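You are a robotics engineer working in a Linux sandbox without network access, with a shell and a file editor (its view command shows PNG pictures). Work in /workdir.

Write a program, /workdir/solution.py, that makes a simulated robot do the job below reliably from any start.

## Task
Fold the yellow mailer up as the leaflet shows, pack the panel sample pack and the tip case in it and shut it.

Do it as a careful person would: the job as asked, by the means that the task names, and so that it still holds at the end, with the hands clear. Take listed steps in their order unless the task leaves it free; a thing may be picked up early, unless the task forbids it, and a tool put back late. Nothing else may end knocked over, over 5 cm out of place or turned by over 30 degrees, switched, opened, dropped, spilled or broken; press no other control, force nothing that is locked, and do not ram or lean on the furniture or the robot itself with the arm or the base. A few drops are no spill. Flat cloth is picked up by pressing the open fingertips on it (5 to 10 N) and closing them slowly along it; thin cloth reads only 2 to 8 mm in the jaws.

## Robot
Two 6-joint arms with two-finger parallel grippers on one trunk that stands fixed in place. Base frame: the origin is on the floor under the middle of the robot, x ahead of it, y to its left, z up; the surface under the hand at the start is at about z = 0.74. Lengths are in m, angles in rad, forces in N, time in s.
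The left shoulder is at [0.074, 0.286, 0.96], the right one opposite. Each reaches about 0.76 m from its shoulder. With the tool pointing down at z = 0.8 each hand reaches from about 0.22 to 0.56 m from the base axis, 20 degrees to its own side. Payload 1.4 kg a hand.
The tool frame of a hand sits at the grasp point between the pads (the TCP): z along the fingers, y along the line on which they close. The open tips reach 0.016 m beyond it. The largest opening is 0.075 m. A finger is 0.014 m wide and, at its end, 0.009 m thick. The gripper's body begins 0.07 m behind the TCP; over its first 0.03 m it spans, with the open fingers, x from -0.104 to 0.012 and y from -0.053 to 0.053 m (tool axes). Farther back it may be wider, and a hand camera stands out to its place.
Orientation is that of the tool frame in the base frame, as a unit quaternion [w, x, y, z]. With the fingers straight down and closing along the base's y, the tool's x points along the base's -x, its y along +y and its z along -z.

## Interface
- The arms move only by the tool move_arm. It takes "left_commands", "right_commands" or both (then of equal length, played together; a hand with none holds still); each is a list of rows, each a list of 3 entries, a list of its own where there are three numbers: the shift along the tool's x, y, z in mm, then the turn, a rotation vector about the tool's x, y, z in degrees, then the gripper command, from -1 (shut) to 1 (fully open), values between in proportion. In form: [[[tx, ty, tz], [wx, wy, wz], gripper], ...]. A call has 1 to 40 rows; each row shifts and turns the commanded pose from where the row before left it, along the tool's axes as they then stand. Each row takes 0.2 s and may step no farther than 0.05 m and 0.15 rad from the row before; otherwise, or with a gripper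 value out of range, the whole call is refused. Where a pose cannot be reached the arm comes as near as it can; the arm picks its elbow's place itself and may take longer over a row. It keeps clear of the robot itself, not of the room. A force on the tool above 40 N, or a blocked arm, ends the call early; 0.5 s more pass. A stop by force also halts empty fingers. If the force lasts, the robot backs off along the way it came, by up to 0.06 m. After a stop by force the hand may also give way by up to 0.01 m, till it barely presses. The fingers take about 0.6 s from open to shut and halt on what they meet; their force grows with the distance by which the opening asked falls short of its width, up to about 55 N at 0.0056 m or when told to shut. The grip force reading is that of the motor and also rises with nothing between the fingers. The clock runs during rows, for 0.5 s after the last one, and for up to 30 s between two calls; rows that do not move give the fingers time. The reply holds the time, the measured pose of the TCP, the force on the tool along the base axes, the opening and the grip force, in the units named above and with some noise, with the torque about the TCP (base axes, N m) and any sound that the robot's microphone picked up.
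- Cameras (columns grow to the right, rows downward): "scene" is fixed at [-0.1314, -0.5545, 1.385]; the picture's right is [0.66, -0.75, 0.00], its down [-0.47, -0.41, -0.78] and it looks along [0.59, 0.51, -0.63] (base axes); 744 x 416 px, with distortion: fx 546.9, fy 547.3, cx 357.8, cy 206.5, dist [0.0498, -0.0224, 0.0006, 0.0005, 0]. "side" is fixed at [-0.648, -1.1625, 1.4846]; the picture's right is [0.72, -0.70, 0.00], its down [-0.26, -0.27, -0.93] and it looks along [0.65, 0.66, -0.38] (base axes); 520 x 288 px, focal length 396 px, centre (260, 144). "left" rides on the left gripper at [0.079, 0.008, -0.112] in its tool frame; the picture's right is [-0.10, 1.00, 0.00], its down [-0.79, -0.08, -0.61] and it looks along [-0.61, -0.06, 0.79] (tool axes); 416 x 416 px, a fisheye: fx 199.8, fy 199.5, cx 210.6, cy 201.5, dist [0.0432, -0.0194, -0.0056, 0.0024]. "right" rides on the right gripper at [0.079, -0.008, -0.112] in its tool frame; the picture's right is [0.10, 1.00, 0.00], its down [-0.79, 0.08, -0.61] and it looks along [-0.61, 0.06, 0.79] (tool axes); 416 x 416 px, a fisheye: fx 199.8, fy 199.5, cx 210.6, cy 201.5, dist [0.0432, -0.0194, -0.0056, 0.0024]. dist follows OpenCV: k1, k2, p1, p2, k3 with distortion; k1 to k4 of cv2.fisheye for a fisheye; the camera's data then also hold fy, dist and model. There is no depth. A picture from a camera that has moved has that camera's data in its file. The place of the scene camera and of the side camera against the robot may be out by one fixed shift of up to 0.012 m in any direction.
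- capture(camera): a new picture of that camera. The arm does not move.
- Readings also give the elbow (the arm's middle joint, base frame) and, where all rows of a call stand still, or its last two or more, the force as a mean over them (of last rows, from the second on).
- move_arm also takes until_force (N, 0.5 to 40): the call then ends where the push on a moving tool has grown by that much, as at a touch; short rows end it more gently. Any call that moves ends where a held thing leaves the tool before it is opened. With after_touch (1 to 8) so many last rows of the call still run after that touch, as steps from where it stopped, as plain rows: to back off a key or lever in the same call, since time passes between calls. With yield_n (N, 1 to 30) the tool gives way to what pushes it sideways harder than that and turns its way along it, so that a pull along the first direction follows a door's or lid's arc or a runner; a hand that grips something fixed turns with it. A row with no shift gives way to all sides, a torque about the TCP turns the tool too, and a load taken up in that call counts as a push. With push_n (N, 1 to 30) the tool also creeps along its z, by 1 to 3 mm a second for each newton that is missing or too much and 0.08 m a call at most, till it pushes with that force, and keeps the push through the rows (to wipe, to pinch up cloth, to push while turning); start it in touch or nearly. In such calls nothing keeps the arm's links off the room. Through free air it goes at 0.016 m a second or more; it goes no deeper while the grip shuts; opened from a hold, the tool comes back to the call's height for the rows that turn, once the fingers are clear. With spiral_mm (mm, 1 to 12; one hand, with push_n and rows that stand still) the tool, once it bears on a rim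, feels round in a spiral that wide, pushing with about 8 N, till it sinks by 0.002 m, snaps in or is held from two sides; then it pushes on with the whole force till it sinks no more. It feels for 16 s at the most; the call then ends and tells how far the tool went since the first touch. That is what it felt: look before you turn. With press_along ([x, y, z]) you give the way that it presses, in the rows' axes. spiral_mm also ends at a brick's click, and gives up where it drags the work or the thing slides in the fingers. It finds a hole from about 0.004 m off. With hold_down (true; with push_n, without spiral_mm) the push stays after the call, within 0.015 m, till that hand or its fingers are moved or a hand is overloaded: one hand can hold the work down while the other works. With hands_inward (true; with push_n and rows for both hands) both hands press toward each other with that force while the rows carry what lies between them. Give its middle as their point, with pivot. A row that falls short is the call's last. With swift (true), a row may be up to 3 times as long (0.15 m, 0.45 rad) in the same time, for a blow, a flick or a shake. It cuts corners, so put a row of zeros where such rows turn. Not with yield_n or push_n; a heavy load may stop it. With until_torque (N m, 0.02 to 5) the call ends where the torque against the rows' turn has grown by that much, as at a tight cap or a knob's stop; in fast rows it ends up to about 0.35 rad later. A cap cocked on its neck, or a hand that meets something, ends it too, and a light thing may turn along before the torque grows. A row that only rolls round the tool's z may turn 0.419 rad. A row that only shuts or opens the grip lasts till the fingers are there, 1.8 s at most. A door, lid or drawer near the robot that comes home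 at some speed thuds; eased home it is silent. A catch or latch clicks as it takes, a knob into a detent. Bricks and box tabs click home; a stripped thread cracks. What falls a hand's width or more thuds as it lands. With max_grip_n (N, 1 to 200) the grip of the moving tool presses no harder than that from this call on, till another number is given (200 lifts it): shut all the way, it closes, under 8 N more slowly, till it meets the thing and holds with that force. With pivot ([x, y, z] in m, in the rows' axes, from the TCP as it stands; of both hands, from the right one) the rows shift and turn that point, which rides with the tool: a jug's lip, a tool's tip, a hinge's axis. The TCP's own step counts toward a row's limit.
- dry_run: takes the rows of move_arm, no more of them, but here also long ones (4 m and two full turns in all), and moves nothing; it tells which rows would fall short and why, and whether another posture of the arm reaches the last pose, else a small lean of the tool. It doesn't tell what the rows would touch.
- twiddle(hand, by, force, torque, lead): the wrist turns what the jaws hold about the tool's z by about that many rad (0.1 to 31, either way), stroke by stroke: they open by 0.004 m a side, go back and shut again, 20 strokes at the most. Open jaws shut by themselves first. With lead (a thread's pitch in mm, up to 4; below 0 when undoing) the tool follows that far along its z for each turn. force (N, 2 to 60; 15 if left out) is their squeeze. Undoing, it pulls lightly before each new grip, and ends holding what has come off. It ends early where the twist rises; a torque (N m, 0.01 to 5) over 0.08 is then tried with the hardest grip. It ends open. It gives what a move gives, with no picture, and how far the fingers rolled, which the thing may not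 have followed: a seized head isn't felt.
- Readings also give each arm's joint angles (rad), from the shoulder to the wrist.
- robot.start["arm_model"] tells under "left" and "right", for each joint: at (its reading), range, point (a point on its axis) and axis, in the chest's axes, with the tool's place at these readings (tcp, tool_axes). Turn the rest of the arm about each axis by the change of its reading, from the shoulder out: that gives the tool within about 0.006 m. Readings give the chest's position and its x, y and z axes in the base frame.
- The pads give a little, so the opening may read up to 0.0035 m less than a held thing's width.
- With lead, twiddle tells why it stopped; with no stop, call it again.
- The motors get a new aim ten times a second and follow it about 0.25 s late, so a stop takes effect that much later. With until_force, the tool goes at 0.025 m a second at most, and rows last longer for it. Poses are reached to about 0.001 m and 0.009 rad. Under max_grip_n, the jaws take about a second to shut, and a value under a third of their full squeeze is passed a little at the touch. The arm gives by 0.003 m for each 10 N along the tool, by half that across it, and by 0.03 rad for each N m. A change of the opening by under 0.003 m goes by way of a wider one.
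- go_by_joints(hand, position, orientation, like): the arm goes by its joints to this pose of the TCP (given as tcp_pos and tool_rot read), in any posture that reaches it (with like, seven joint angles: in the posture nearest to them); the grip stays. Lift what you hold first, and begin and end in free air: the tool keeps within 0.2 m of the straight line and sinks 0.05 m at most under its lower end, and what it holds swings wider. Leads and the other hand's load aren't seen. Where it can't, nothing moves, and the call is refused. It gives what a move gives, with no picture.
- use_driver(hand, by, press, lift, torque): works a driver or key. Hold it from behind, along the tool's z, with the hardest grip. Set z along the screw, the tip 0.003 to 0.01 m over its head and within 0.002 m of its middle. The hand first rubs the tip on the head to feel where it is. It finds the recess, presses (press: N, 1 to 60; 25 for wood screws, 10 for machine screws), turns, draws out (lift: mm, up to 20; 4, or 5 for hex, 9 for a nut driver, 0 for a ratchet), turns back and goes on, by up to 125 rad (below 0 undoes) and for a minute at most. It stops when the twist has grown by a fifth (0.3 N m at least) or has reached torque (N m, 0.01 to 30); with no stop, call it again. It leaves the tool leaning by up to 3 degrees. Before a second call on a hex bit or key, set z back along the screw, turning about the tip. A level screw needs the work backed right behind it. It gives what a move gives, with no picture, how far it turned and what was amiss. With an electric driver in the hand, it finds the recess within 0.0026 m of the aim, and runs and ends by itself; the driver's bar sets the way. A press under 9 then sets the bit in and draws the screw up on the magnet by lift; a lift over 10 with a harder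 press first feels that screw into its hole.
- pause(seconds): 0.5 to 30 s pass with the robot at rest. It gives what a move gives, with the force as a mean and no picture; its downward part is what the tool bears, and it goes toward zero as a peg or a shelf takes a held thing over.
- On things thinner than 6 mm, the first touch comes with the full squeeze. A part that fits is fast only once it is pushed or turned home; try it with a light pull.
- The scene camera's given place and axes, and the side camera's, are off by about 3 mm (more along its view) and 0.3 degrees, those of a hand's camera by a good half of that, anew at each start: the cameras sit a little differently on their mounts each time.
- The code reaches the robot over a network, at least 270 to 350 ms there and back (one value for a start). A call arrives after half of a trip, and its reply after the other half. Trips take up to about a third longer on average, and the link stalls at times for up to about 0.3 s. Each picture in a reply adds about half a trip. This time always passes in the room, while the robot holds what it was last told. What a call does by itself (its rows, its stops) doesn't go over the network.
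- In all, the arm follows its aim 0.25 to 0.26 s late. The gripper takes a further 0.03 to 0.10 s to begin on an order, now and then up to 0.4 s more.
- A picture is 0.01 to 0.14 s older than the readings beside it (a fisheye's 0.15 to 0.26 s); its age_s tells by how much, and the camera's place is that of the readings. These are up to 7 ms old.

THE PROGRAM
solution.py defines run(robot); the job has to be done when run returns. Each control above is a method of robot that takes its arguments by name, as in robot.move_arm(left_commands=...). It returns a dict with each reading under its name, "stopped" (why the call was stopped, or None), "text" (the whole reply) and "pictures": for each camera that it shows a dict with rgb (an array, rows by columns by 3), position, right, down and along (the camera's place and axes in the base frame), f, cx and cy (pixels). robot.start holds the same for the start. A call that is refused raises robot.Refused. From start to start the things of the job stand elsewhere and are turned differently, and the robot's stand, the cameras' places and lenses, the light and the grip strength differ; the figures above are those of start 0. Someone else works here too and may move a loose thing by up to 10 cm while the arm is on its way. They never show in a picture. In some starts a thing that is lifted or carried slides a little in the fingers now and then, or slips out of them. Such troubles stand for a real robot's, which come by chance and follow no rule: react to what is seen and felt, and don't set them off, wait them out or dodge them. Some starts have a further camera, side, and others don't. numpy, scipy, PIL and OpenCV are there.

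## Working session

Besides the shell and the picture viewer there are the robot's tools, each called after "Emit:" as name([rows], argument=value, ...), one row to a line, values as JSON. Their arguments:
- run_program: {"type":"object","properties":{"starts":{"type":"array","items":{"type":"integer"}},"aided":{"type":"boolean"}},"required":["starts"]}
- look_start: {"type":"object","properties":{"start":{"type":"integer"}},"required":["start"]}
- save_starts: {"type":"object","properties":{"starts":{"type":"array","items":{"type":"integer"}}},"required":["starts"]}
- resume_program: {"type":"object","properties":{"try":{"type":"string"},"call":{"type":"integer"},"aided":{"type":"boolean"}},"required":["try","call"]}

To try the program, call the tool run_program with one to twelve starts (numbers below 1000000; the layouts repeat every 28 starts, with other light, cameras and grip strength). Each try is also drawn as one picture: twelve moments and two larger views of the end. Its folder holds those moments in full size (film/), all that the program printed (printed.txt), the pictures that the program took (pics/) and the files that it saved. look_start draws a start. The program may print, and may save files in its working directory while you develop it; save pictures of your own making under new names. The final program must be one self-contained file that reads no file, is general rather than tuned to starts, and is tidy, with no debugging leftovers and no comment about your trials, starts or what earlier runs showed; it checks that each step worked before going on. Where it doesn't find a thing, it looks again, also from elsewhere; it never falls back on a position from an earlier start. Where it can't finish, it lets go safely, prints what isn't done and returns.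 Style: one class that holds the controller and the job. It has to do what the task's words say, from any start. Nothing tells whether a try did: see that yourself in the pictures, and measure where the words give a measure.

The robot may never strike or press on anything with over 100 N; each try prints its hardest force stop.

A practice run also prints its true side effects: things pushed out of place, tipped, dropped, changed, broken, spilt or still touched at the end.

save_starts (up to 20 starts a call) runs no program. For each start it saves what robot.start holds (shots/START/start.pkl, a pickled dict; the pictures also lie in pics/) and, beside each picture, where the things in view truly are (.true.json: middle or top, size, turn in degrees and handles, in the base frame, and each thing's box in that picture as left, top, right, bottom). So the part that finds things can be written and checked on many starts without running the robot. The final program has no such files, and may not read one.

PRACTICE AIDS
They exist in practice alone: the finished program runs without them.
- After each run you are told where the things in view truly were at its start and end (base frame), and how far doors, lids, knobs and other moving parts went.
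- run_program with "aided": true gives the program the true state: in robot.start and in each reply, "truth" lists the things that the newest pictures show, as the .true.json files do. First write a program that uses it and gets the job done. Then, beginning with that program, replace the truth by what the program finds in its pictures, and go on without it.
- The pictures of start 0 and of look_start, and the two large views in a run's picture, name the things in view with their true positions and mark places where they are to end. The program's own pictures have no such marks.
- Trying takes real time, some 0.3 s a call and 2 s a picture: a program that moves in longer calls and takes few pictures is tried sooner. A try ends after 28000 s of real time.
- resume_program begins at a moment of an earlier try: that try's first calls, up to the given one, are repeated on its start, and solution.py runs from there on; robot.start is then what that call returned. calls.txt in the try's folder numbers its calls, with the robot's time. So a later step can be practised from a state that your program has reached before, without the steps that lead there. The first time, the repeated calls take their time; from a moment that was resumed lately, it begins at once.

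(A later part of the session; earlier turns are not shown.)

```bash
cd /workdir && cat src/a_head.py src/b_kin.py
```

```text
"""Fold a roll-end mailer, pack two items in it and shut it, with two arms.

Lengths are in mm and angles in degrees unless a name says otherwise. The box frame sits
on the table under the middle of the mailer's floor, x to its right, y toward its lid.
The right hand works on the side x > 0 and the left hand on the side x < 0.
"""
import re
import time

import cv2
import numpy as np
from scipy import ndimage
from scipy.spatial.transform import Rotation

HAND = {-1: "left", 1: "right"}
JOINTS = [0, 1, 3, 4, 5, 6]
UP = np.array([0.0, 0.0, 1.0])
TIP = 16.0
CARD = 2.7
TABLE_GUESS = 740.0


def mirrored(half):
    return half + [(-x, y) for x, y in half[::-1]]


# Panels of the flat blank: parent, direction away from the crease, place of the crease
# along that direction, outline. A name that ends in + or - tells the side of the box.
PANELS = {
    "floor": (None, (0, 0), 0, mirrored([(88.2, -54), (88.2, 54)])),
    "front": ("floor", (0, -1), 54, mirrored([(4, -102.5), (9, -106), (11, -112.4), (85, -112.4), (85, -54)])),
    "back": ("floor", (0, 1), 54, mirrored([(85, 54), (85, 113.1)])),
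    "lid": ("back", (0, 1), 113.1, mirrored([(77, 113.1), (77, 217.6)])),
    "tuck": ("lid", (0, 1), 217.6,
             mirrored([(72, 217.6), (72, 251), (70.5, 259), (66.2, 265.4), (60, 269.7), (52, 271.2)])),
}
EAR = [(85, 56.8), (131, 57), (134, 60), (134, 96.5), (110, 109.5), (85, 111)]
for _sign, _end in ((1, "+"), (-1, "-")):
    for _name, _parent, _crease, _outline in (
            ("front ear", "front", 85, [(x, -y) for x, y in EAR]),
            ("back ear", "back", 85, EAR),
            ("outer", "floor", 88.2, [(88.2, -55.3), (147.2, -55.3), (147.2, 55.3), (88.2, 55.3)]),
            ("top", "outer" + _end, 147.2, [(147.2, -51), (154.2, -51), (154.2, 51), (147.2, 51)]),
            ("inner", "top" + _end, 154.2,
             [(154.2, -51), (211, -48), (211, -38), (214, -36), (214, -20), (211, -18),
              (211, 18), (214, 20), (214, 36), (211, 38), (211, 48), (154.2, 51)]),
            ("wing", "lid", 77, [(77, 115.5), (95, 122.5), (105, 131), (115, 143), (126.3, 160),
                                 (126.3, 194.5), (77, 211.8)])):
        PANELS[_name + _end] = (_parent, (_sign, 0), _crease, [(_sign * x, y) for x, y in _outline])
INDEX = {name: i for i, name in enumerate(PANELS)}

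# Layout of the estimated state: per arm, its joints' offsets, sags and gains and the errors
# of its foot and of its camera's mount; the error of the picture in hand; the box's x, y, z
# and yaw; the angle of every crease.
ARM = {-1: slice(0, 30), 1: slice(30, 60)}
SHOT = slice(60, 66)
BOX = slice(66, 70)
FOLD = 70
ARM_SPREAD = ([.01, .015, .015, .035, .03, .04] + [1e-4, .0015, .004, .01, .006, 1e-4] + [.005, .005, .008, .012, .005, .002]
              + [9, 4, 4] + [.012] * 3 + [1.5] * 3 + [.003] * 3)
SHOT_SPREAD = [.6] * 3 + [.004] * 3


def turn(vector):
    """Rotation matrix of a rotation vector in radians."""
    angle = np.linalg.norm(vector)
    if angle < 1e-12:
        return np.eye(3)
    x, y, z = np.asarray(vector) / angle
    k = np.array([[0, -z, y], [z, 0, -x], [-y, x, 0]])
    return np.eye(3) + np.sin(angle) * k + (1 - np.cos(angle)) * k @ k


def turn_vector(rotation):
    return Rotation.from_matrix(rotation).as_rotvec()


def frame(rotation=np.eye(3), place=(0, 0, 0)):
    pose = np.eye(4)
    pose[:3, :3], pose[:3, 3] = rotation, place
    return pose


def inverse(pose):
    return frame(pose[:3, :3].T, -pose[:3, :3].T @ pose[:3, 3])


def apply(pose, points):
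    return np.asarray(points, float) @ pose[:3, :3].T + pose[:3, 3]


def planar(x, y, z, yaw):
    return frame(turn(UP * np.radians(yaw)), (x, y, z))


def blend(a, b, share):
    rotation = a[:3, :3] @ turn(share * turn_vector(a[:3, :3].T @ b[:3, :3]))
    return frame(rotation, a[:3, 3] + share * (b[:3, 3] - a[:3, 3]))


def polar(angle):
    return np.array([np.cos(np.radians(angle)), np.sin(np.radians(angle))])


def wrap(angle):
    return (angle + 180) % 360 - 180


def tool(tip, facing, lean=(0, 0), across=0.0):
    """Pose of a hand that points down, with its fingertips at `tip`.

    `facing` is the heading of the side that carries the camera, `lean` tips the wrist toward
    (x, y) by that many degrees, and `across` moves the point meant along the jaws' line.
    """
    rotation = turn(np.cross(UP, np.radians([*lean, 0]))) @ turn(UP * np.radians(facing)) @ np.diag([1., -1, -1])
    return frame(rotation, np.asarray(tip, float) - rotation @ (0, across, TIP))


class Unfinished(Exception):
    """Raised where the job cannot go on."""


class MailerJob:
    def __init__(self, robot):
        self.robot = robot
        self.reading = robot.start
        self.arms = {side: self.read_arm(robot.start["arm_model"][name]) for side, name in HAND.items()}
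        self.command = {side: self.forward(side, self.joints(side)) for side in HAND}
        self.opening = {side: 75.0 for side in HAND}
        self.mounts = {side: [] for side in HAND}
        self.state = np.zeros(FOLD + len(PANELS))
        self.state[BOX] = 350, 0, TABLE_GUESS, -90
        spread = ARM_SPREAD * 2 + SHOT_SPREAD + [100, 100, 8, 50] + [.3] * len(PANELS)
        self.cov = np.diag(np.square(spread))
        self.build_card_model()
        self.setup()

    # ------------------------------------------------------------------ kinematics

    def read_arm(self, model):
        chest = frame(np.array(self.reading["chest axes"]).T, np.array(self.reading["chest position"]) * 1000)
        axes = np.array(model["axis"])[JOINTS] @ chest[:3, :3].T
        hand = frame(Rotation.from_matrix(np.array(model["tool_axes"]).T).as_matrix(), np.array(model["tcp"]) * 1000)
        return {"zero": np.array(model["at"])[JOINTS], "range": np.array(model["range"])[JOINTS],
                "points": apply(chest, np.array(model["point"])[JOINTS] * 1000),
                "axes": axes / np.linalg.norm(axes, axis=1)[:, None], "hand": chest @ hand}

    def linkage(self, side, poses):
        """For any number of poses: the angles between the arm's links, and the places of its elbow and wrist."""
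        arm = self.arms[side]
        foot, shoulder, elbow, knuckle, cross, flange = arm["points"]
        wrist = flange + arm["axes"][5] * ((cross - flange) @ arm["axes"][5])
        upper, fore, last = (np.linalg.norm(v) for v in (elbow - shoulder, knuckle - elbow, wrist - knuckle))
        wrist = poses[..., :3, :3] @ apply(inverse(arm["hand"]), wrist) + poses[..., :3, 3]
        heading = np.arctan2(wrist[..., 1] - foot[1], wrist[..., 0] - foot[0])
        out = np.stack([np.cos(heading), np.sin(heading), 0 * heading], -1)
        left, pointing = np.cross(UP, out), poses[..., :3, 2]
        pitch = np.arctan2((pointing * out).sum(-1), -pointing[..., 2]) - np.pi / 2
        shoulder = foot + out * np.linalg.norm((shoulder - foot)[:2]) + UP * (shoulder - foot)[2]
        far = ((wrist - shoulder) * out).sum(-1) - last * np.cos(pitch)
        high = (wrist - shoulder)[..., 2] - last * np.sin(pitch)
        span = np.hypot(far, high)
        bend = np.arccos(np.clip((span ** 2 - upper ** 2 - fore ** 2) / (2 * upper * fore), -1, 1))
        rise = np.arctan2(high, far) + np.arctan2(fore * np.sin(bend), upper + fore * np.cos(bend))
        back = np.cross(left, pointing)
        roll = np.arctan2(-(poses[..., :3, 1] * back).sum(-1), (poses[..., :3, 0] * back).sum(-1))
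        angles = [heading, rise, bend, pitch - rise + bend, np.arcsin((pointing * left).sum(-1)), roll]
        elbow = shoulder + upper * (out * np.cos(rise)[..., None] + UP * np.sin(rise)[..., None])
        return np.stack(angles, -1), elbow, wrist

    def postures(self, side, poses):
        """Joint angles for any number of poses, whether or not they are within the joints' ranges."""
        arm = self.arms[side]
        if "signs" not in arm:
            arm["angles"] = self.linkage(side, arm["hand"])[0]
            nudged = np.array([self.forward(side, arm["zero"] + .02 * step) for step in np.eye(6)])
            arm["signs"] = np.sign(np.diag(self.linkage(side, nudged)[0] - arm["angles"]))
        return arm["zero"] + arm["signs"] * (self.linkage(side, poses)[0] - arm["angles"])

    def joints(self, side):
        return np.array(self.reading[HAND[side] + "_joint angles"])[JOINTS]

    def chain(self, side, joints):
        """Pose of the TCP, and the points and axes of the joints."""
        arm, pose, points, axes = self.arms[side], np.eye(4), [], []
        for point, axis, angle in zip(arm["points"], arm["axes"], joints - arm["zero"]):
            points.append(pose[:3, :3] @ point + pose[:3, 3])
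            axes.append(pose[:3, :3] @ axis)
            rotation = turn(axis * angle)
            pose = pose @ frame(rotation, point - rotation @ point)
        return pose @ arm["hand"], np.array(points), np.array(axes)

    def forward(self, side, joints):
        return self.chain(side, joints)[0]

    def solve(self, side, goal, joints, margin=0.03):
        """Joint angles nearest to a pose, and by how much (about mm) they miss it."""
        low, high = self.arms[side]["range"].T
        miss = np.inf
        for _ in range(40):
            pose, points, axes = self.chain(side, joints)
            error = np.r_[goal[:3, 3] - pose[:3, 3], 200 * turn_vector(goal[:3, :3] @ pose[:3, :3].T)]
            before, miss = miss, np.linalg.norm(error)
            if miss < 0.02 or abs(before - miss) < 0.01:
                break
            jacobian = np.vstack([np.cross(axes, pose[:3, 3] - points).T, 200 * axes.T])
            step = np.linalg.solve(jacobian.T @ jacobian + 30 * np.eye(6), jacobian.T @ error)
            joints = np.clip(joints + step * min(1, 0.4 / np.abs(step).max()), low + margin, high - margin)
        return joints, miss

    def weight_torques(self, side, joints):
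        pose, points, axes = self.chain(side, joints)
        middles = [(points[1] + points[2]) / 2, (points[2] + points[3]) / 2, (points[3] + points[4]) / 2,
                   points[5], apply(pose, (-44, 0, -90))]
        torques = np.zeros(6)
        for link, (mass, middle) in enumerate(zip((1.5, 1.0, .45, .4, .6), middles), 2):
            lever = (middle - points[:link]) / 1000
            torques[:link] -= 9.8 * mass * (axes[:link, 0] * lever[:, 1] - axes[:link, 1] * lever[:, 0])
        return torques

    def arm_errors(self, side, joints, torques, state):
        """By how much the joints truly stand beyond their readings, and how the arm's foot is displaced."""
        errors, foot = state[ARM[side]], self.arms[side]["points"][0]
        tilt = turn(errors[21:24])
        return (errors[:6] + errors[6:12] * torques + errors[12:18] * (joints - (.6 * side, .9, 1.4, 1, 1.57, 0)),
                frame(tilt, foot + errors[18:21] - tilt @ foot))

    def corrected(self, side, joints, torques, state):
        beyond, foot = self.arm_errors(side, joints, torques, state)
        return foot @ self.forward(side, joints + beyond)

    def true_pose(self, side):
        joints = self.joints(side)
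        return self.corrected(side, joints, self.weight_torques(side, joints), self.state)

    def box(self, state=None):
        return planar(*(self.state if state is None else state)[BOX])

    def where(self, side, across=0.0):
        """Place of the fingertips in the box frame."""
        return apply(inverse(self.box()) @ self.true_pose(side), (0, across, TIP))
```

```bash
cd /workdir && cat src/c_card.py src/d_cam.py src/e_move.py
```

```text
    # ------------------------------------------------------------------ model of the card

    def build_card_model(self):
        """A map of the blank's panels, samples along their edges and samples of their faces."""
        self.panel_map = np.full((800, 900), -1, np.int16)
        for i, (_, _, _, outline) in enumerate(PANELS.values()):
            cv2.fillPoly(self.panel_map, [np.int32(np.round((np.array(outline) + (225, 120)) * 2))], i)
        outlines = [(i, panel[3]) for i, panel in enumerate(PANELS.values())]
        owners, points, normals = [], [], []
        for i, outline in outlines:
            corners = np.array(outline, float)
            spin = np.sign(cv2.contourArea(corners.astype("f4"), True))
            for a, b in zip(corners, np.roll(corners, -1, 0)):
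                length = np.linalg.norm(b - a)
                count = int(length / 6 + .3)
                for k in range(count):
                    owners.append(i)
                    points.append([*(a + (b - a) * (k + .5) / count), CARD / 2])
                    normals.append([spin * (b - a)[1] / length, -spin * (b - a)[0] / length, 0])
        cut = list(self.panel_at(np.array(points) + np.array(normals)) < 0)
        for x, outward in ((79.3, 1), (83.7, -1), (-79.3, -1), (-83.7, 1)):
            for y in (-35, -29, -23, 23, 29, 35):
                owners.append(0)
                points.append([x, y, CARD / 2])
                normals.append([outward, 0, 0])
                cut.append(True)
        self.edge_owner, self.edge_point = np.array(owners), np.array(points)
        self.edge_normal, self.edge_cut = np.array(normals, float), np.array(cut)
        self.edge_slot = (self.edge_owner == 0) & self.edge_cut & (np.abs(self.edge_point[:, 1]) < 40)
        grid = np.array([(x, y, CARD / 2) for x in np.arange(-204, 205, 17) for y in np.arange(-106, 270, 17)])
        self.face_point = grid[self.panel_at(grid) >= 0]
        self.face_owner = self.panel_at(self.face_point)

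    def panel_at(self, flat):
        column, row = np.int32(np.round((np.clip(flat[..., :2], (-224, -119), (224, 279)) + (225, 120)) * 2)).T
        return self.panel_map[row, column].T

    def panel_frames(self, state):
        """For each panel, the map from the flat blank to the box frame."""
        frames = [np.eye(4)]
        for (parent, way, crease, _), angle in zip(list(PANELS.values())[1:], state[FOLD + 1:]):
            rotation = turn(np.radians(angle) * np.array([way[1], -way[0], 0]))
            pivot = np.array([way[0] * crease, way[1] * crease, CARD / 2])
            frames.append(frames[INDEX[parent]] @ frame(rotation, pivot - rotation @ pivot))
        return np.array(frames)

    @staticmethod
    def folded(frames, owners, flat):
        return np.einsum("nij,nj->ni", frames[owners, :3, :3], flat) + frames[owners, :3, 3]

    def first_hit(self, frames, eye, points, skip):
        """Share of the way from the eye to each point at which the sight line meets card."""
        rotations = frames[:, :3, :3]
        eyes = np.einsum("pji,pj->pi", rotations, eye - frames[:, :3, 3])
        rays = np.einsum("pji,nj->pni", rotations, points - eye)
        share = (CARD / 2 - eyes[:, None, 2]) / (rays[..., 2] + 1e-9)
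        panels = np.arange(len(frames))[:, None]
        meets = (self.panel_at(eyes[:, None] + share[..., None] * rays) == panels) & (share > 0) & (panels != skip)
        return np.where(meets, share, np.inf).min(0)

    def angle(self, name):
        return self.state[FOLD + INDEX[name]]

    def loosen(self, index, spread, value=None):
        """Forget how well one entry of the state is known, and perhaps set it."""
        if value is not None:
            self.state[index] = value
            self.cov[index], self.cov[:, index] = 0, 0
        self.cov[index, index] += spread ** 2

    def expect(self, name, angle, spread):
        self.loosen(FOLD + INDEX[name], spread, angle)

    def box_may_have_moved(self, shift, yaw):
        for offset, spread in ((0, shift), (1, shift), (3, yaw)):
            self.loosen(BOX.start + offset, spread)

    # ------------------------------------------------------------------ pictures

    def snap(self, side):
        return self.make_shot(side, self.robot.capture(camera=HAND[side])["pictures"][HAND[side]])

    def make_shot(self, side, picture):
        """A hand camera's picture with all that is needed to measure in it."""
        joints = self.joints(side)
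        axes = Rotation.from_matrix(np.c_[picture["right"], picture["down"], picture["along"]]).as_matrix()
        self.mounts[side].append(inverse(self.forward(side, joints)) @ frame(axes, np.array(picture["position"]) * 1000))
        rgb = picture["rgb"].astype("f4")
        shot = {"side": side, "joints": joints, "torques": self.weight_torques(side, joints), "rgb": rgb,
                "lens": picture, "mount": self.mount(side), "error": np.zeros(6)}
        shot["hidden"] = self.robot_mask(shot)
        chroma = np.minimum(rgb[..., 0], rgb[..., 1]) - rgb[..., 2]
        shot["card"] = (chroma > .3 * rgb.max(2) + 6) & (rgb[..., 0] > rgb[..., 1])
        shot["yellow"] = cv2.GaussianBlur(chroma, (0, 0), .6) / (np.median(chroma[shot["card"]]) if shot["card"].any() else 100)
        return shot

    def mount(self, side):
        mounts = np.array(self.mounts[side])
        return frame(Rotation.from_matrix(mounts[:, :3, :3]).mean().as_matrix(), mounts[:, :3, 3].mean(0))

    def camera(self, shot, state=None, error=None):
        """True pose of a picture's camera in the base frame."""
        state = self.state if state is None else state
        side = shot["side"]
        hand = self.corrected(side, shot["joints"], shot["torques"], state)
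        error = state[ARM[side]][24:] + (shot["error"] if error is None else error)
        return hand @ shot["mount"] @ frame(turn(error[3:]), error[:3])

    @staticmethod
    def project(shot, points):
        """Pixels of points given in the camera's frame."""
        lens = shot["lens"]
        radius = np.hypot(points[..., 0], points[..., 1]) + 1e-9
        theta = np.minimum(np.arctan2(radius, points[..., 2]), 1.35)
        scale = theta * np.polyval([*lens["dist"][::-1], 1], theta ** 2) / radius
        return points[..., :2] * scale[..., None] * (lens["f"], lens["fy"]) + (lens["cx"], lens["cy"])

    @staticmethod
    def lookup(image, pixels):
        column = np.clip(np.rint(pixels[..., 0]), 0, image.shape[1] - 1).astype(int)
        return image[np.clip(np.rint(pixels[..., 1]), 0, image.shape[0] - 1).astype(int), column]

    @staticmethod
    def hand_parts(side, opening):
        """Corners of the convex parts of a hand, in its tool frame."""
        def slabs(*levels):
            return np.array([(x, y, z) for xs, ys, z in levels for x in xs for y in ys], float)
        parts = []
        for sign in (1, -1):
            near, mid, far = (sign * (opening / 2 + np.array([0, t])) for t in (5, 17, 23))
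            parts.append(slabs(((-7, 6), near, TIP), ((-45, 10), mid, -35)))
            parts.append(slabs(((-45, 10), mid, -35), ((-85, 12), far, -68)))
        parts.append(slabs(((-104, 12), (-53, 53), -70), ((-104, 12), (-53, 53), -100)))
        parts.append(slabs(((-76, -12), (-32, 32), -100), ((-76, -12), (-32, 32), -215)))
        lens = (-8 * side - 14, -8 * side + 14)
        parts.append(slabs(((-20, 96), lens, -105), ((-20, 96), lens, -138)))
        return parts

    def robot_mask(self, shot):
        """Pixels that show the robot's hands or lie outside the lens's circle."""
        side, (rows, columns) = shot["side"], shot["rgb"].shape[:2]
        mask = np.ones((rows, columns), "u1")
        cv2.circle(mask, (columns // 2, rows // 2), int(.54 * rows), 0, -1)
        cv2.rectangle(mask, (0, 0), (columns - 1, rows - 1), 1, 3)
        width = {s: self.reading[HAND[s] + "_gripper_width"] * 1000 for s in HAND}
        parts = [apply(inverse(shot["mount"]), part) for part in self.hand_parts(side, width[side])[:6]]
        view, points = inverse(self.camera(shot)), self.chain(-side, self.joints(-side))[1]
        parts += [apply(view @ self.true_pose(-side), part) for part in self.hand_parts(-side, width[-side])]
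        ball = np.vstack([np.eye(3), -np.eye(3)]) * 48
        parts += [apply(view, np.vstack([points[k] + ball, points[k + 1] + ball])) for k in (1, 2, 3, 4)]
        for part in parts:
            dense = np.vstack([(part[:, None] * t + part[None] * (1 - t)).reshape(-1, 3) for t in (0, .25, .5)])
            dense = dense[dense[:, 2] > .2 * np.linalg.norm(dense, axis=1)]
            if len(dense):
                cv2.fillConvexPoly(mask, cv2.convexHull(np.int32(self.project(shot, dense))), 1)
        return cv2.dilate(mask, np.ones((5, 5), "u1")) > 0

    # ------------------------------------------------------------------ fitting the card to pictures

    def seen_edges(self, shot, state, error=None):
        """The edge samples that a picture should show: panels, flat places, pixels, outward normals."""
        view = inverse(self.camera(shot, state, error)) @ self.box(state)
        eye, frames, owners = inverse(view)[:3, 3], self.panel_frames(state), self.edge_owner
        rotations = frames[owners, :3, :3]
        sight = eye - self.folded(frames, owners, self.edge_point)
        distance = np.linalg.norm(sight, axis=1)
        sight = np.einsum("nji,nj->ni", rotations, sight / distance[:, None])
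        flat = self.edge_point + np.sign(sight[:, 2:]) * UP * CARD / 2
        points = self.folded(frames, owners, flat)
        outward = np.einsum("nij,nj->ni", rotations, self.edge_normal)
        along = np.cross(rotations[:, :, 2], outward)
        pixels = self.project(shot, apply(view, points))
        tangent = self.project(shot, apply(view, points + .1 * along)) - pixels
        normal = np.c_[-tangent[:, 1], tangent[:, 0]] / (np.linalg.norm(tangent, axis=1)[:, None] + 1e-9)
        normal *= np.sign(((self.project(shot, apply(view, points + .1 * outward)) - pixels) * normal).sum(1))[:, None]
        covered = self.first_hit(frames, eye, points - outward, owners) < 1
        backed = np.isfinite(self.first_hit(frames, eye, points + 3 * outward, owners))
        dark_rim = self.edge_cut & ((self.edge_normal * sight).sum(1) * CARD * shot["lens"]["f"] / distance > .8)
        good = ~covered & (~backed | dark_rim | self.edge_slot) & (np.abs(sight[:, 2]) > .13)
        good &= ~self.lookup(shot["hidden"], pixels) & (points[:, 2] > -1)
        return owners[good], flat[good], pixels[good], normal[good]

    def edge_strength(self, shot, pixels, normals, reach):
        """Offsets along the normals, and how sharply the yellow ends at each of them."""
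        offsets = np.arange(-reach - 1, reach + 1.01, .5)
        line = (pixels[:, None] + offsets[None, :, None] * normals[:, None]).astype("f4")
        yellow = cv2.remap(shot["yellow"], line[..., 0], line[..., 1], cv2.INTER_LINEAR)
        drop = (yellow[:, :-4] - yellow[:, 4:]) * (yellow[:, :-4] > .35)
        return offsets[2:-2], np.where(self.lookup(shot["hidden"], line[:, 2:-2]), 0, drop)

    def fit(self, shot):
        """Update the state from the card's edges in a picture. Gives the share of edges found."""
        for index, spread in zip(range(SHOT.start, SHOT.stop), SHOT_SPREAD):
            self.loosen(index, spread, 0)
        free = np.r_[ARM[shot["side"]], SHOT, BOX, FOLD + 1:len(self.state)]
        spreads, prior = np.sqrt(np.diag(self.cov)), np.linalg.inv(self.cov)
        state, information, found = self.state.copy(), prior, 0.0
        for widest in (20, 14, 10, 7, 5, 3, 3):
            owners, flat, pixels, normals = self.seen_edges(shot, state, state[SHOT])
            if len(owners) < 12:
                return 0.0
            jacobian = np.zeros((len(owners), len(state)))
            points = self.folded(self.panel_frames(state), owners, flat)
            view = inverse(self.camera(shot, state, state[SHOT])) @ self.box(state)
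            for index in free:
                nudged, step = state.copy(), 1e-3 * spreads[index]
                nudged[index] += step
                if index > FOLD:
                    moved = apply(view, self.folded(self.panel_frames(nudged), owners, flat))
                else:
                    moved = apply(inverse(self.camera(shot, nudged, nudged[SHOT])) @ self.box(nudged), points)
                jacobian[:, index] = ((self.project(shot, moved) - pixels) * normals).sum(1) / step
            reach = np.clip(2 + 3 * np.sqrt(((jacobian @ self.cov) * jacobian).sum(1)), 3, widest)
            offsets, drop = self.edge_strength(shot, pixels, normals, widest)
            weighted = np.minimum(drop, .3 + .3 * drop) * np.maximum(1 - .6 * (offsets / reach[:, None]) ** 2, 0)
            weighted[np.abs(offsets) > reach[:, None]] = 0
            best = np.clip(weighted.argmax(1), 2, len(offsets) - 3)[:, None] + np.arange(-2, 3)
            near = np.maximum(np.take_along_axis(drop, best, 1), 0) ** 3 + 1e-9
            miss, strong = (near * offsets[best]).sum(1) / near.sum(1), weighted.max(1) > .1
            change = np.zeros(len(state))
            for _ in range(5):
                weights = strong / (1 + ((miss - jacobian @ change) / np.maximum(.7, reach / 4)) ** 2) / 1.5 ** 2
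                information = prior + (jacobian.T * weights) @ jacobian
                change = np.linalg.solve(information, jacobian.T @ (weights * miss) + prior @ (self.state - state))
            state += change
            found = np.mean(strong & (np.abs(miss - jacobian @ change) < 1.2))
        if found > .5:
            cov = np.linalg.inv(information)
            self.state, self.cov, shot["error"] = state, (cov + cov.T) / 2, state[SHOT].copy()
        return found

    # ------------------------------------------------------------------ moving

    def at(self, tip, facing, lean=(0, 0), across=0.0):
        """A hand's pose in the base frame, from its pose at the box."""
        return self.box() @ tool(tip, facing, lean, across)

    def posture(self, side, goal, margin=0.03):
        return self.solve(side, goal, self.postures(side, goal), margin)

    def aim(self, side, goal):
        """The pose to command so that the hand truly comes to the goal."""
        joints = self.posture(side, goal, -.05)[0]
        command = goal
        for _ in range(2):
            actual = self.corrected(side, joints, self.weight_torques(side, joints), self.state)
            command = self.forward(side, joints) @ inverse(actual) @ goal
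            joints = self.solve(side, command, joints, -.05)[0]
        return command

    def rebase(self, side):
        """Take the measured pose for the commanded one; right only while the hand is free."""
        self.command[side] = self.forward(side, self.joints(side))

    def play(self, paths, **options):
        """Run lists of (commanded pose, opening), one a hand. Gives why it stopped early, or None."""
        length = max(len(path) for path in paths.values())
        paths = {side: path + path[-1:] * (length - len(path)) for side, path in paths.items()}
        for first in range(0, length, 40):
            rows = {}
            for side, path in paths.items():
                rows[HAND[side] + "_commands"] = []
                for pose, self.opening[side] in path[first:first + 40]:
                    step, self.command[side] = inverse(self.command[side]) @ pose, pose
                    rows[HAND[side] + "_commands"].append([
                        step[:3, 3].tolist(), np.degrees(turn_vector(step[:3, :3])).tolist(),
                        float(np.clip(self.opening[side] / 37.5 - 1, -1, 1))])
            self.reading = self.robot.move_arm(**rows, **options)
            trouble = self.reading["stopped"] or next((k for k in self.reading if "out of reach" in k), None)
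            if trouble:
                for side in paths:
                    self.rebase(side)
                return trouble
        return None

    def line(self, side, goals, step=10.0, opening=None):
        """Rows through the goals in straight lines. A goal may come with an opening of its own."""
        path, pose, width = [], self.command[side], self.opening[side] if opening is None else opening
        for goal in goals:
            goal, wanted = goal if isinstance(goal, tuple) else (goal, width)
            target = self.aim(side, goal)
            change = inverse(pose) @ target
            count = max(1, int(np.ceil(max(np.linalg.norm(change[:3, 3]) / step,
                                           np.linalg.norm(turn_vector(change[:3, :3])) / .11))))
            path += [(blend(pose, target, k / count), width + (wanted - width) * k / count) for k in range(1, count + 1)]
            pose, width = target, wanted
        return path

    def move(self, side, *goals, step=10.0, opening=None, **options):
        return self.play({side: self.line(side, goals, step, opening)}, **options)

    def sweep(self, side, goals, opening=None):
        """Rows through the goals by the joints, for long moves in free air."""
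        path, joints = [], self.joints(side)
        self.rebase(side)
        for goal in goals:
            target, start = self.posture(side, self.aim(side, goal))[0], joints
            for count in range(1, 80):
                poses = [self.forward(side, start + (target - start) * k / count) for k in range(count + 1)]
                steps = [inverse(a) @ b for a, b in zip(poses, poses[1:])]
                if all(np.linalg.norm(s[:3, 3]) < 36 and np.trace(s[:3, :3]) > 1 + 2 * np.cos(.13) for s in steps):
                    break
            path += [(pose, self.opening[side] if opening is None else opening) for pose in poses[1:] + poses[-1:]]
            joints = target
        return path

    def travel(self, side, *goals, opening=None):
        return self.play({side: self.sweep(side, goals, opening)})

    def settle(self, side, goal, tolerance=1.0):
        """In free air, correct what the soft joints have left over."""
        for _ in range(3):
            self.rebase(side)
            if np.linalg.norm(apply(self.true_pose(side), (0, 0, TIP)) - apply(goal, (0, 0, TIP))) < tolerance:
                break
            self.move(side, goal)
        self.rebase(side)

    def wait(self, seconds):
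        self.reading = self.robot.pause(seconds=seconds)
```

```bash
cd /workdir && cat src/f_fold.py src/z_tail.py hx.py design.py solution.py last.sh mk.sh
```

```text
    # ------------------------------------------------------------------ elements of folding

    def park(self, side):
        self.travel(side, tool((250, 140, 1010), 140) if side < 0 else tool((270, -360, 1000), 180))

    def look(self, side):
        return self.fit(self.snap(side))

    def rise(self, side, height, **options):
        """Straight up, till the fingertips are that high over the table."""
        self.rebase(side)
        pose = self.true_pose(side)
        pose[2, 3] += max(0.0, height - self.where(side)[2])
        self.move(side, pose, step=20, **options)

    def hold(self, side, place, facing, lean, force=12, opening=0, over=70):
        """Press the card onto the table at a place of the box, and keep pressing."""
        self.travel(side, self.at((*place, over), facing, lean), opening=opening)
        self.look(side)
        near = self.at((*place, CARD + 5 + np.hypot(*lean) / 7), facing, lean)
        self.move(side, near, step=15)
        self.settle(side, near)
        down = (-near[2, :3]).tolist()
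        self.stay(side, 6, push_n=4, press_along=down)
        self.stay(side, 5, push_n=force, hold_down=True, press_along=down)

    def stay(self, side, rows, **options):
        return self.play({side: [(self.command[side], self.opening[side])] * rows}, **options)

    def hook(self, crease, way, reach, z, facing, lean, opening):
        """Pose that puts the pad of the outer finger `reach` outward of a point of a crease."""
        outer = np.sign(polar(facing - 90) @ way)
        return self.at((*(np.array(crease) + reach * np.array(way)), z), facing, lean, outer * opening / 2)

    def downward(self, side):
        return (-self.true_pose(side)[2, :3]).tolist()

    def width(self, side):
        return self.reading[HAND[side] + "_gripper_width"] * 1000

    def touch_down(self, side, force):
        """From just above the card, come down on it softly and then press."""
        self.stay(side, 7, push_n=4, press_along=self.downward(side))
        self.stay(side, 4, push_n=force, press_along=self.downward(side))

    def lever_front(self, side, x, facing, most):
        """Pin the floor with one finger, catch the front wall's edge with the other and roll the hand."""
        reach = 58.4 * polar(self.angle("front"))
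        opening = reach[0] + (1 if reach[1] < 4 else 5)
        outer = np.sign(polar(facing - 90)[1] * -1)
        pose = lambda gap, z: self.hook((x, -54), (0, -1), reach[0] + gap, z, facing, (0, -2), opening)
        self.travel(side, pose(4, 50 + reach[1]), opening=opening)
        self.box_may_have_moved(2, 1)
        self.look(side)
        near = pose(opening - reach[0] + .6, 8)
        self.move(side, near)
        self.settle(side, near)
        self.touch_down(side, 24 if reach[1] < 4 else 16)
        self.note("down", side, outer * opening / 2)
        self.play({side: [(self.command[side], 0)] * 7}, push_n=24, max_grip_n=6)
        self.note("shut", side, outer * opening / 2)
        held = self.width(side)
        pivot = frame(place=(0, -outer * (held / 2 + 9), TIP))
        rolled = 0
        for grip in (12, 12, 12)[:most // 15]:
            start = self.command[side]
            rows = [(start @ pivot @ frame(turn((np.radians(-3 * outer * k), 0, 0))) @ inverse(pivot), 0) for k in range(1, 6)]
            self.play({side: rows}, push_n=22, max_grip_n=grip, press_along=self.downward(side))
            self.note("roll", side, outer * held / 2)
            if self.width(side) < held - 12:
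                break
            rolled += 15
        start, width = self.command[side], self.width(side)
        lift = inverse(self.true_pose(side))[:3, 2]
        self.play({side: [(start @ frame(place=lift * 6 * k), min(75, width + 4 * k)) for k in range(0, 6)]}, max_grip_n=200)
        self.rise(side, 75)
        self.expect("front", .55 * (self.angle("front") + rolled) - 2, 8)
        self.box_may_have_moved(3, 1.5)
        self.look(side)
        self.note("released")

    def note(self, *what):
        pass

    def grip_front(self, side, x=50, lean=0, z=24):
        """Take the front wall between the pads from above; it comes upright as they close."""
        start, facing = min(self.angle("front"), 85), 90 - 90 * side

        def astride(angle, slack):
            out, up = 58.4 * polar(angle)
            height, opening = z - 58.4 + max(up, 40), out + CARD + slack
            tip = (side * (x + (height - z) * np.tan(np.radians(lean))), -54 - out / 2, height)
            return self.at(tip, facing, (side * lean, 0)), min(opening, 75)

        down, opening = astride(start, 22)
        self.travel(side, frame(place=(0, 0, 30)) @ down @ frame(place=(0, 0, -50)), opening=opening)
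        self.box_may_have_moved(2, 1)
        self.look(side)
        self.move(side, down)
        self.settle(side, down, 2)
        self.note("astride", side)
        self.move(side, astride(start, 10), *[astride(angle, 0) for angle in np.linspace(start, 88, 8)], astride(90, 7), astride(90, 7))
        self.settle(side, astride(90, 7)[0], 2)
        self.play({side: [(self.command[side], 0)] * 3}, max_grip_n=200)
        self.stay(side, 7, push_n=3, press_along=self.downward(side))
        self.expect("front", 90, 4)
        self.box_may_have_moved(3, 2)
        self.look(side)
        self.note("gripped", side)

    def release_front(self, side):
        """Open the hand so that the front wall springs back clear of the fingers, and lift it off."""
        self.rebase(side)
        pose, out = self.true_pose(side), -self.box()[:3, 1]
        self.move(side, (pose, 12), (frame(place=out * 6) @ pose, 40), (frame(place=out * 22) @ pose, 72), step=6)
        self.rebase(side)
        self.move(side, frame(place=UP * 30) @ self.true_pose(side) @ frame(place=(0, 0, -45)), step=15)

    def carry(self, side, place):
        """Slide the box, which the hand holds by its front wall, to a place (x, y, yaw)."""
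        self.rebase(side)
        hold, start = inverse(self.box()) @ self.true_pose(side), self.state[BOX].copy()
        change = np.array([place[0] - start[0], place[1] - start[1], 0, wrap(place[2] - start[3])])
        lifted = start + (0, 0, 5, 0)
        count = int(abs(change[3]) / 15) + 1
        goals = [planar(*lifted + change * k / count) @ hold for k in range(count + 1)] + [planar(*start + change) @ hold]
        self.move(side, *goals, step=12)
        self.placed(side, hold)

    def placed(self, side, hold):
        """Take the box's place from the hand that holds it, and check it in a picture."""
        box = self.true_pose(side) @ inverse(hold)
        for offset, value, spread in ((0, box[0, 3], 4), (1, box[1, 3], 4), (3, np.degrees(np.arctan2(box[1, 0], box[0, 0])), 2.5)):
            self.loosen(BOX.start + offset, spread, value)
        self.look(side)

    def touching(self, name, angle, flat, facing, lean, opening=0):
        """Pose of a hand whose fingers touch a panel's outer face, with their tip over a point of the flat blank."""
        state = self.state.copy()
        state[FOLD + INDEX[name]] = angle
        panel = self.panel_frames(state)[INDEX[name]]
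        pose = tool(apply(panel, (*flat, 0)), facing, lean)
        points = apply(inverse(panel) @ pose, self.finger_points(opening))
        family = [INDEX[other] for other in PANELS if self.hangs_on(other, name)]
        pose[:3, 3] -= panel[:3, 2] * points[np.isin(self.panel_at(points), family), 2].max()
        return self.box() @ pose

    def hangs_on(self, name, ancestor):
        return name is not None and (name == ancestor or self.hangs_on(PANELS[name][0], ancestor))

    @staticmethod
    def finger_points(opening):
        up, wide, thick = np.meshgrid(np.linspace(0, 1, 43), np.linspace(0, 1, 7), (-1, 1))
        low, high = -7 - 78 * up, 7 + 5 * up
        return np.stack([low + (high - low) * wide, thick * (opening / 2 + 9 + 14 * up), TIP - 84 * up], -1).reshape(-1, 3)

    def let_go(self, side, opening=45, height=90):
        self.play({side: [(self.command[side], opening)] * 3})
        self.rise(side, height)

    def crease_back(self, side, most=152):
        """One hand pins the back wall while the other, which holds the front wall, shuts the blank like a book."""
        facing = 90 + 90 * side
        aside = self.at((-side * 150, 100, 130), facing, (-side * 30, 0))
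        self.travel(-side, aside, opening=0)
        self.hold(-side, (-side * 60, 95), facing, (-side * 38, 8), 18)
        self.note("H", -side)
        self.rebase(side)
        hold = inverse(self.box()) @ self.true_pose(side)

        def swung(angle, lean):
            out, up = (108 - np.interp(angle, (20, 60), (0, 5))) * polar(angle)
            return self.box() @ frame(turn((-np.radians(lean), 0, 0)), (0, 54 - out, up)) @ frame(place=(0, 54, 0)) @ hold

        def swing(start, end, **options):
            self.move(side, *[swung(*goal) for goal in np.linspace(start, end, int(abs(end[0] - start[0]) / 8) + 2)[1:]], step=8, **options)
            self.note("swing%d %s" % (end[0], apply(inverse(self.box()) @ self.true_pose(side) @ inverse(hold), (0, -54, 0)).round()), side)

        def pressing(angle, radius, lean, opening):
            out, up = radius * polar(angle) + 4 * polar(angle - 90)
            return self.at((x, 57 - out, up), 90 - 90 * side, (0, lean), side * (opening / 2 + 4)), opening

        x = apply(hold, (0, 0, TIP))[0]
        swing((0, 0), (106, 12))
        press = lambda: dict(push_n=10, press_along=self.downward(side))
        self.stay(side, 4, hold_down=True, **press())
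        self.rebase(-side)
        self.move(-side, frame(place=self.box()[:3, 1] * 8) @ self.true_pose(-side) @ frame(place=(0, 0, -20)), aside)
        self.park(-side)
        self.note("Hoff", side)
        swing((106, 12), (128, 12), **press())
        swing((128, 12), (144, 12))
        self.move(side, pressing(138, 104, 10, 14), pressing(145, 94, 6, 45), pressing(155, 92, 2, 72), pressing(172, 92, -3, 75), step=6)
        self.note("low", side, side * 41)
        self.stay(side, 8, push_n=10, press_along=self.downward(side))
        self.note("flat", side, side * 41)
        self.move(side, pressing(165, 92, -3, 75), pressing(150, 92, 2, 70), pressing(135, 94, 8, 45), pressing(128, 104, 10, 12), step=6)
        self.note("raised", side, side * 10)
        self.play({side: [(self.command[side], 0)] * 4})
        self.note("regrip", side)
        hold = tool((x, -54, 5), 90 - 90 * side)
        swing((128, 10), (112, 10))
        self.stay(side, 5, **press())
        swing((112, 10), (85, -5), **press())
        swing((85, -5), (55, -20), **press())
        self.rebase(side)
        swing((55, -20), (30, -10))
        swing((30, -10), (5, 0))
        self.expect("back", 85, 8)
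        self.placed(side, hold)

    def setup(self):
        pass


def run(robot):
    MailerJob(robot).run()
"dev harness"
import sys,pickle,glob,copy,types,os
sys.path.insert(0,'/workdir')
from job import *
np.set_printoptions(suppress=True,precision=1,linewidth=200)
NAME={'front wall':'front','back wall':'back','lid':'lid','tuck flap':'tuck'}
for s_,e_ in (('left','-'),('right','+')):
    for a_,b_ in {'front ear':'front ear','back ear':'back ear','outer wall':'outer','wall top':'top','inner wall':'inner','lid wing':'wing'}.items(): NAME[s_+' '+a_]=b_+e_
SH=lambda n:n.replace('front ear','fe').replace('back ear','be').replace('front','F').replace('back','B').replace('outer','o').replace('inner','i').replace('top','t').replace('wing','w')
class Spy:
    def __init__(s,robot,n0=0):
        s.robot=robot; s.start=robot.start; s.Refused=robot.Refused; s.n=n0; s.ang={}; s.things={}; s.fresh=set(); s.see(robot.start)
    def see(s,r):
        if 'truth' not in r: return
        s.fresh=set()
        for t in r['truth']:
            s.things[t['name']]=t
            if 'now' in t and t['name'][14:] in NAME: s.ang[NAME[t['name'][14:]]]=t['now']; s.fresh.add(NAME[t['name'][14:]])
    def __getattr__(s,k):
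        f=getattr(s.robot,k)
        def g(**kw):
            r=f(**kw); s.n+=1; s.see(r)
            if k!='dry_run':
                if r.get('stopped') and 'until_force' not in kw: print('  STOP#%d'%s.n,r['stopped'][:110])
                for a,b in r.items():
                    if 'out of reach' in a: print('  SHORT#%d'%s.n,a[:5],str(b)[-110:])
                    if 'sound' in a or 'heard' in a: print('  #%d'%s.n,a,str(b)[:70])
            return r
        return g
class Dev(MailerJob):
    def __init__(s,robot,run=None,mark=None):
        s.shots=[]; s.marks={}
        if run is None: super().__init__(Spy(robot)); return
        s.marks=pickle.load(open(glob.glob(f'/workdir/runs/{run}*/marks.pkl')[0],'rb')); m=copy.deepcopy(s.marks[mark])
        s.__dict__.update(m['d']); s.robot=Spy(robot,m['n']); s.robot.ang={**m['ang'],**s.robot.ang}; s.robot.things={**m['things'],**s.robot.things}
        if 't' in robot.start: s.reading=robot.start
        s.build_card_model()
    def core(s): return {k:v for k,v in s.__dict__.items() if k not in ('robot','shots','marks','panel_map')}
    def mark(s,name):
        d=s.core(); d['reading']={k:v for k,v in s.reading.items() if k!='pictures'}
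        s.marks[name]=copy.deepcopy(dict(d=d,n=s.robot.n,ang=s.robot.ang,things=s.robot.things)); print(f'== {name} call {s.robot.n} t {s.reading["t"]:.0f}'); s.save()
    def save(s): pickle.dump(s.marks,open('marks.pkl','wb')); pickle.dump(s.shots,open('shots.pkl','wb'))
    def make_shot(s,side,p):
        s.shots.append(dict(side=side,p=p,reading={k:v for k,v in s.reading.items() if k not in('pictures','truth')},state=s.state.copy(),cov=s.cov.copy(),ang=dict(s.robot.ang),fresh=set(s.robot.fresh),things=dict(s.robot.things),n=s.robot.n,arms=s.arms,mounts=copy.deepcopy(s.mounts)))
        return super().make_shot(side,p)
    def truebox(s):
        t=s.robot.things['yellow mailer']; return np.array([t['centre'][0]*1000,t['centre'][1]*1000,740,t['yaw']])
    def cheat(s,shift=2.,ang=1.5):
        "predict from the truth"
        b=s.truebox()
        for i,sp in ((0,shift),(1,shift),(3,1.)): s.loosen(BOX.start+i,sp,b[i])
        for n,a in s.robot.ang.items(): s.expect(n,a,ang if abs(a)>1 else .3)
    def tell(s,tag='',side=None,across=0):
        o=f'{tag} #{s.robot.n}'
        if side:
            z=(inverse(s.box())@s.true_pose(side))[:3,2]
            o+=f" tip{s.where(side,across).round(0).astype(int)} ln{np.degrees(np.arctan2(-z[:2],-z[2])).round().astype(int)} F{(s.box()[:3,:3].T@np.array(s.reading[HAND[side]+'_ft_force'])).round().astype(int)}"
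        if 'yellow mailer' in s.robot.things:
            b=s.truebox(); d=b-s.state[BOX]-getattr(s,"gauge",0); d[3]=wrap(d[3]); d[:2]=s.box()[:2,:2].T@d[:2]; tl=s.robot.things['yellow mailer']['tilt']
            if np.abs(d[[0,1,3]]).max()>2.5 or tl: o+=f' dB{d[[0,1,3]].round().astype(int)} tilt{tl}'
            o+=' '+' '.join(f'{SH(k)}={v:.0f}' for k,v in s.robot.ang.items() if abs(v)>=1.5 and abs(v-getattr(s,'told',{}).get(k,0))>=1)
            s.told=dict(s.robot.ang)
        print(o)
    def calib(s):
        b=s.truebox()
        for i,sp in enumerate((10,10,5,3)): s.loosen(BOX.start+i,sp,b[i])
        for side in (1,-1):
            s.park(-side); sh=s.arms[side]['points'][0]; c=apply(s.box(),(0,40,0)); h=np.degrees(np.arctan2(*(sh-c)[1::-1])); dist=np.linalg.norm((sh-c)[:2])
            for df,ln,z,off in ((0,(0,0),160,0),(-80,(0,0),110,0),(80,(0,0),110,0),(-70,(0,-25),70,-40),(70,(0,25),70,40),(-90,(35,0),60,0),(0,(25,0),80,40)):
                R=planar(0,0,0,h)[:2,:2]; p=c[:2]+R@(max(0,dist-420),off)
                s.travel(side,tool((*p,740+z),h+df,R@ln),opening=75); s.look(side)
            s.park(side)
        s.gauge=b-s.state[BOX]; print('gauge',s.gauge)
    def peek(s,tag='',side=None,across=0):
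        s.robot.capture(camera='scene'); s.tell(tag,side,across)
    def note(s,tag='',side=None,across=0,*more):
        if side: tag+=' w%.0f g%.0f'%(s.width(side),s.reading[HAND[side]+'_grasp_force'])
        if getattr(s,'quiet',0): return s.tell(tag,side,across)
        s.peek(tag,side,across)
    def est(s):
        print('   est-true',' '.join(f'{SH(k)}:{s.angle(k):.0f}/{v:.0f}' for k,v in s.robot.ang.items() if abs(v-s.angle(k))>2.5))
"offline reach / clearance checks"
from hx import *
from scipy.spatial import cKDTree
L=pickle.load(open('/workdir/runs/007_start6/log.pkl','rb')); J=MailerJob(types.SimpleNamespace(start=L[0][1]))
def cloud(part,n=5):
    t=np.linspace(0,1,n); P=part.reshape(2,2,2,3)
    w=np.stack([1-t,t],1); return np.einsum('ai,bj,ck,ijkd->abcd',w,w,w,P).reshape(-1,3)
GRID=np.array([(x,y,1.35) for x in np.arange(-210,211,4.) for y in np.arange(-112,272,4.)]); OWN=J.panel_at(GRID); GRID=GRID[OWN>=0]; OWN=OWN[OWN>=0]
NAMES=list(PANELS)
def state(box,**ang):
    s=np.zeros(len(J.state)); s[BOX]=box[0],box[1],740,box[2]
    for n in PANELS:
        k=SH(n); s[FOLD+INDEX[n]]=ang.get(k.replace('+','R').replace('-','L'),ang.get(k.rstrip('+-'),0))
    return s
def body(side,pose,op):
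    q,miss=J.posture(side,pose,.03); P=[apply(pose,cloud(p,7)) for p in J.hand_parts(side,op)]; pts=J.chain(side,q)[1]
    arm=np.vstack([np.linspace(pts[k],pts[k+1],10) for k in (1,2,3,4)])
    lo,hi=J.arms[side]['range'].T
    return q,miss,np.vstack([P[0],P[2]]),np.vstack([P[1],P[3]]+P[4:]),arm,np.degrees(np.minimum(q-lo,hi-q))
def check(tag,s,hands,quiet=False):
    "hands: side->(tool pose in box frame, opening)"
    J.state=s; B=J.box(); card=apply(B,J.folded(J.panel_frames(s),OWN,GRID)); T=cKDTree(card); o=tag; got={}; worst=99
    for side,(g,op) in hands.items():
        q,miss,fing,rest,arm,mar=body(side,B@g,op); got[side]=(np.vstack([fing,rest]),arm)
        d,i=T.query(rest); k=d.argmin(); low=np.vstack([fing,rest]); plate=np.maximum(low[:,0]-165,low[:,2]-845).min()
        wall=max((low[:,0]+low[:,1]).max(),(arm[:,0]+arm[:,1]).max()+55)
        o+=f" | {HAND[side][0]} miss{miss:.0f} j{mar.argmin()}:{mar.min():.0f} roll{np.degrees(q[5]):.0f} card{d[k]:.0f}({SH(NAMES[OWN[i[k]]])}) z{rest[:,2].min()-740:.0f} plate{plate:.0f} wall{wall:.0f}"
        worst=min(worst,-miss if miss>1 else mar.min(),plate-10)
    if len(got)==2:
        a,b=got[1],got[-1]; hh=min(cKDTree(a[0]).query(b[0])[0].min(),cKDTree(a[0]).query(b[1])[0].min()-40,cKDTree(a[1]).query(b[0])[0].min()-40,cKDTree(a[1]).query(b[1])[0].min()-80)
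        o+=f' | hands{hh:.0f}'; worst=min(worst,hh-10)
    if not quiet: print(o)
    return worst
import sys; sys.path.insert(0,'/workdir')
from hx import *
def run(robot):
  d=Dev(robot,'045','carried')
  try:
    d.crease_back(1); d.est(); d.mark('booked')
    d.release_front(1); d.expect('front',40,8); d.box_may_have_moved(3,2); d.look(1); d.note('free'); d.est(); d.mark('B')
  finally: d.save()
#!/bin/bash
# print the part of the latest run's log that the tool reply cuts off
f=$(ls -d /workdir/runs/* | tail -1)/printed.txt; n=$(stat -c %s $f); if [ $n -gt 1900 ]; then head -c $((n-1700)) $f | cut -c1-${1:-170}; fi; echo; date
#!/bin/bash
cat /workdir/src/*.py > /workdir/job.py
```

View /workdir/start0/pics/000_scene.png

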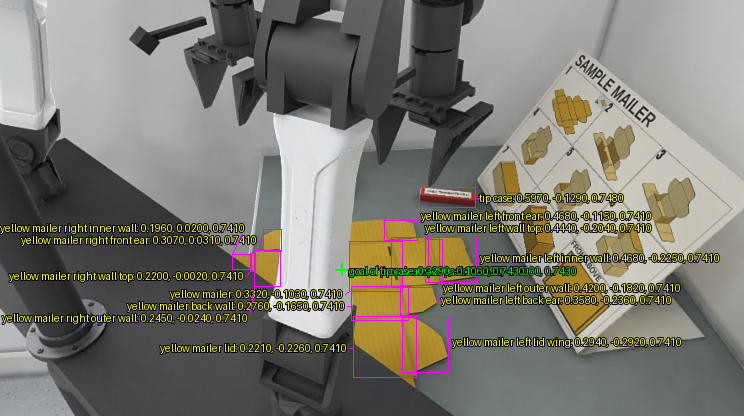

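```bash
cd /workdir && ls runs/048_start24 runs/048_start24/film runs/048_start24/pics | head -70; cat runs/048_start24/printed.txt | cut -c1-200; cat d3.py
```

```text
runs/048_start24:
calls.txt
film
film.png
marks.pkl
pics
printed.txt
shots.pkl
solution.py

runs/048_start24/film:
00_198s.png
01_209s.png
02_222s.png
03_232s.png
04_237s.png
05_299s.png
06_308s.png
07_315s.png
08_323s.png
09_354s.png
10_417s.png
11_417s.png

runs/048_start24/pics:
139_scene.json
139_scene.png
142_left.json
142_left.png
150_scene.json
150_scene.png
152_scene.json
152_scene.png
154_scene.json
154_scene.png
157_scene.json
157_scene.png
159_scene.json
159_scene.png
161_scene.json
161_scene.png
163_scene.json
163_scene.png
168_scene.json
168_scene.png
170_scene.json
170_scene.png
173_scene.json
173_scene.png
175_scene.json
175_scene.png
177_scene.json
177_scene.png
179_scene.json
179_scene.png
180_right.json
180_right.png
183_right.json
183_right.png
184_scene.json
184_scene.png
187_scene.json
187_scene.png
190_scene.json
190_scene.png
193_scene.json
193_scene.png
H w0 g39 #118 tip[-60  92   4] ln[-40  11] F[-5  1 18] dB[0 1 0] tilt1 
swing106 [  6.  57. 105.] w3 g18 #120 tip[ 56  63 124] ln[-1 15] F[ 1 -7  7] dB[ 4 55  3] tilt86 B=86 F=20
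pressed w3 g18 #122 tip[ 56  62 123] ln[-1 15] F[-3 -3 12] dB[ 4 55  3] tilt86 
Hoff w3 g17 #125 tip[ 56  62 123] ln[-1 15] F[-3 -1 11] dB[ 4 56  3] tilt86 
swing128 [  3. 107.  97.] w3 g17 #127 tip[ 53 111 115] ln[-1 11] F[ 3 -3  8] dB[ 2 85  2] tilt116 B=115 F=-15
swing152 [  1. 148.  66.] w3 g17 #129 tip[ 51 152  84] ln[-1  8] F[ 0  0 15] dB[  1 105   2] tilt144 o+=-3 B=139 lid=5 F=-46
flat w3 g17 #131 tip[ 51 149  88] ln[-1  9] F[-1  2  7] dB[  2 104   2] tilt141 B=138 lid=3 F=-43
crept w3 g17 #134 tip[ 52 145  91] ln[ 0 10] F[0 0 5] dB[  1 101   2] tilt137 B=136 F=-37
swing115 [  1.  95. 115.] w3 g16 #136 tip[ 51  98 133] ln[ 0 10] F[-2  4  0] dB[ 0 88  1] tilt98 B=95 F=2
swing85 [ 3. 37. 97.] w3 g17 #139 tip[ 53  36 116] ln[ 0 -3] F[-3  0 10] dB[ 1 57  1] tilt66 B=68 F=21
swing55 [ 3. -5. 62.] w3 g17 #141 tip[ 53 -10  80] ln[  0 -19] F[-2  0  2] dB[ 0 37  2] tilt35 F=36
swing30 [  1. -26.  35.] w3 g16 #143 tip[ 51 -29  53] ln[  0 -12] F[2 0 2] dB[-1 25  2] tilt20 F=57
swing8 [  3. -40.  -3.] w3 g17 #145 tip[ 53 -40  16] ln[ 0 -2] F[ 0 -2 12] dB[-1 15  2] tilt0 F=87
   est-true 
== booked call 146 t 317
free #150 F=44
   est-true 
== B call 150 t 322
later #152 
later #154 
later #156 
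from design import *
for box in ((350,-140,-105),(320,-140,-105),(320,-120,-95),(330,-120,-115)):
  print(box)
  for b,l,hl in ((0,0,10),(70,15,10),(95,22,10),(95,22,5)):
    y,z=polar(b)*108; u=polar(90-l)*24
    s=state(box,B=b,F=90-b+l); 
    # card model with the lid flat on the table
    J.state=s; B=J.box(); T=frame(place=(0,54,0))@frame(turn((-np.radians(b),0,0)))@frame(place=(0,-54,0))
    card=apply(B@T,J.folded(J.panel_frames(s),OWN,GRID)); card=card[card[:,2]>750] if b else card[:1]
    H=tool((-60,95,3),180,(-38,hl)); q,miss,fing,rest,arm,mar=body(-1,B@H,0)
    check('b%d Hcard%.0f'%(b,cKDTree(card).query(np.vstack([fing,rest]))[0].min()),state(box),{1:(tool((50,54-y+u[0],z+u[1]),0,(0,l)),0),-1:(H,0)})
```

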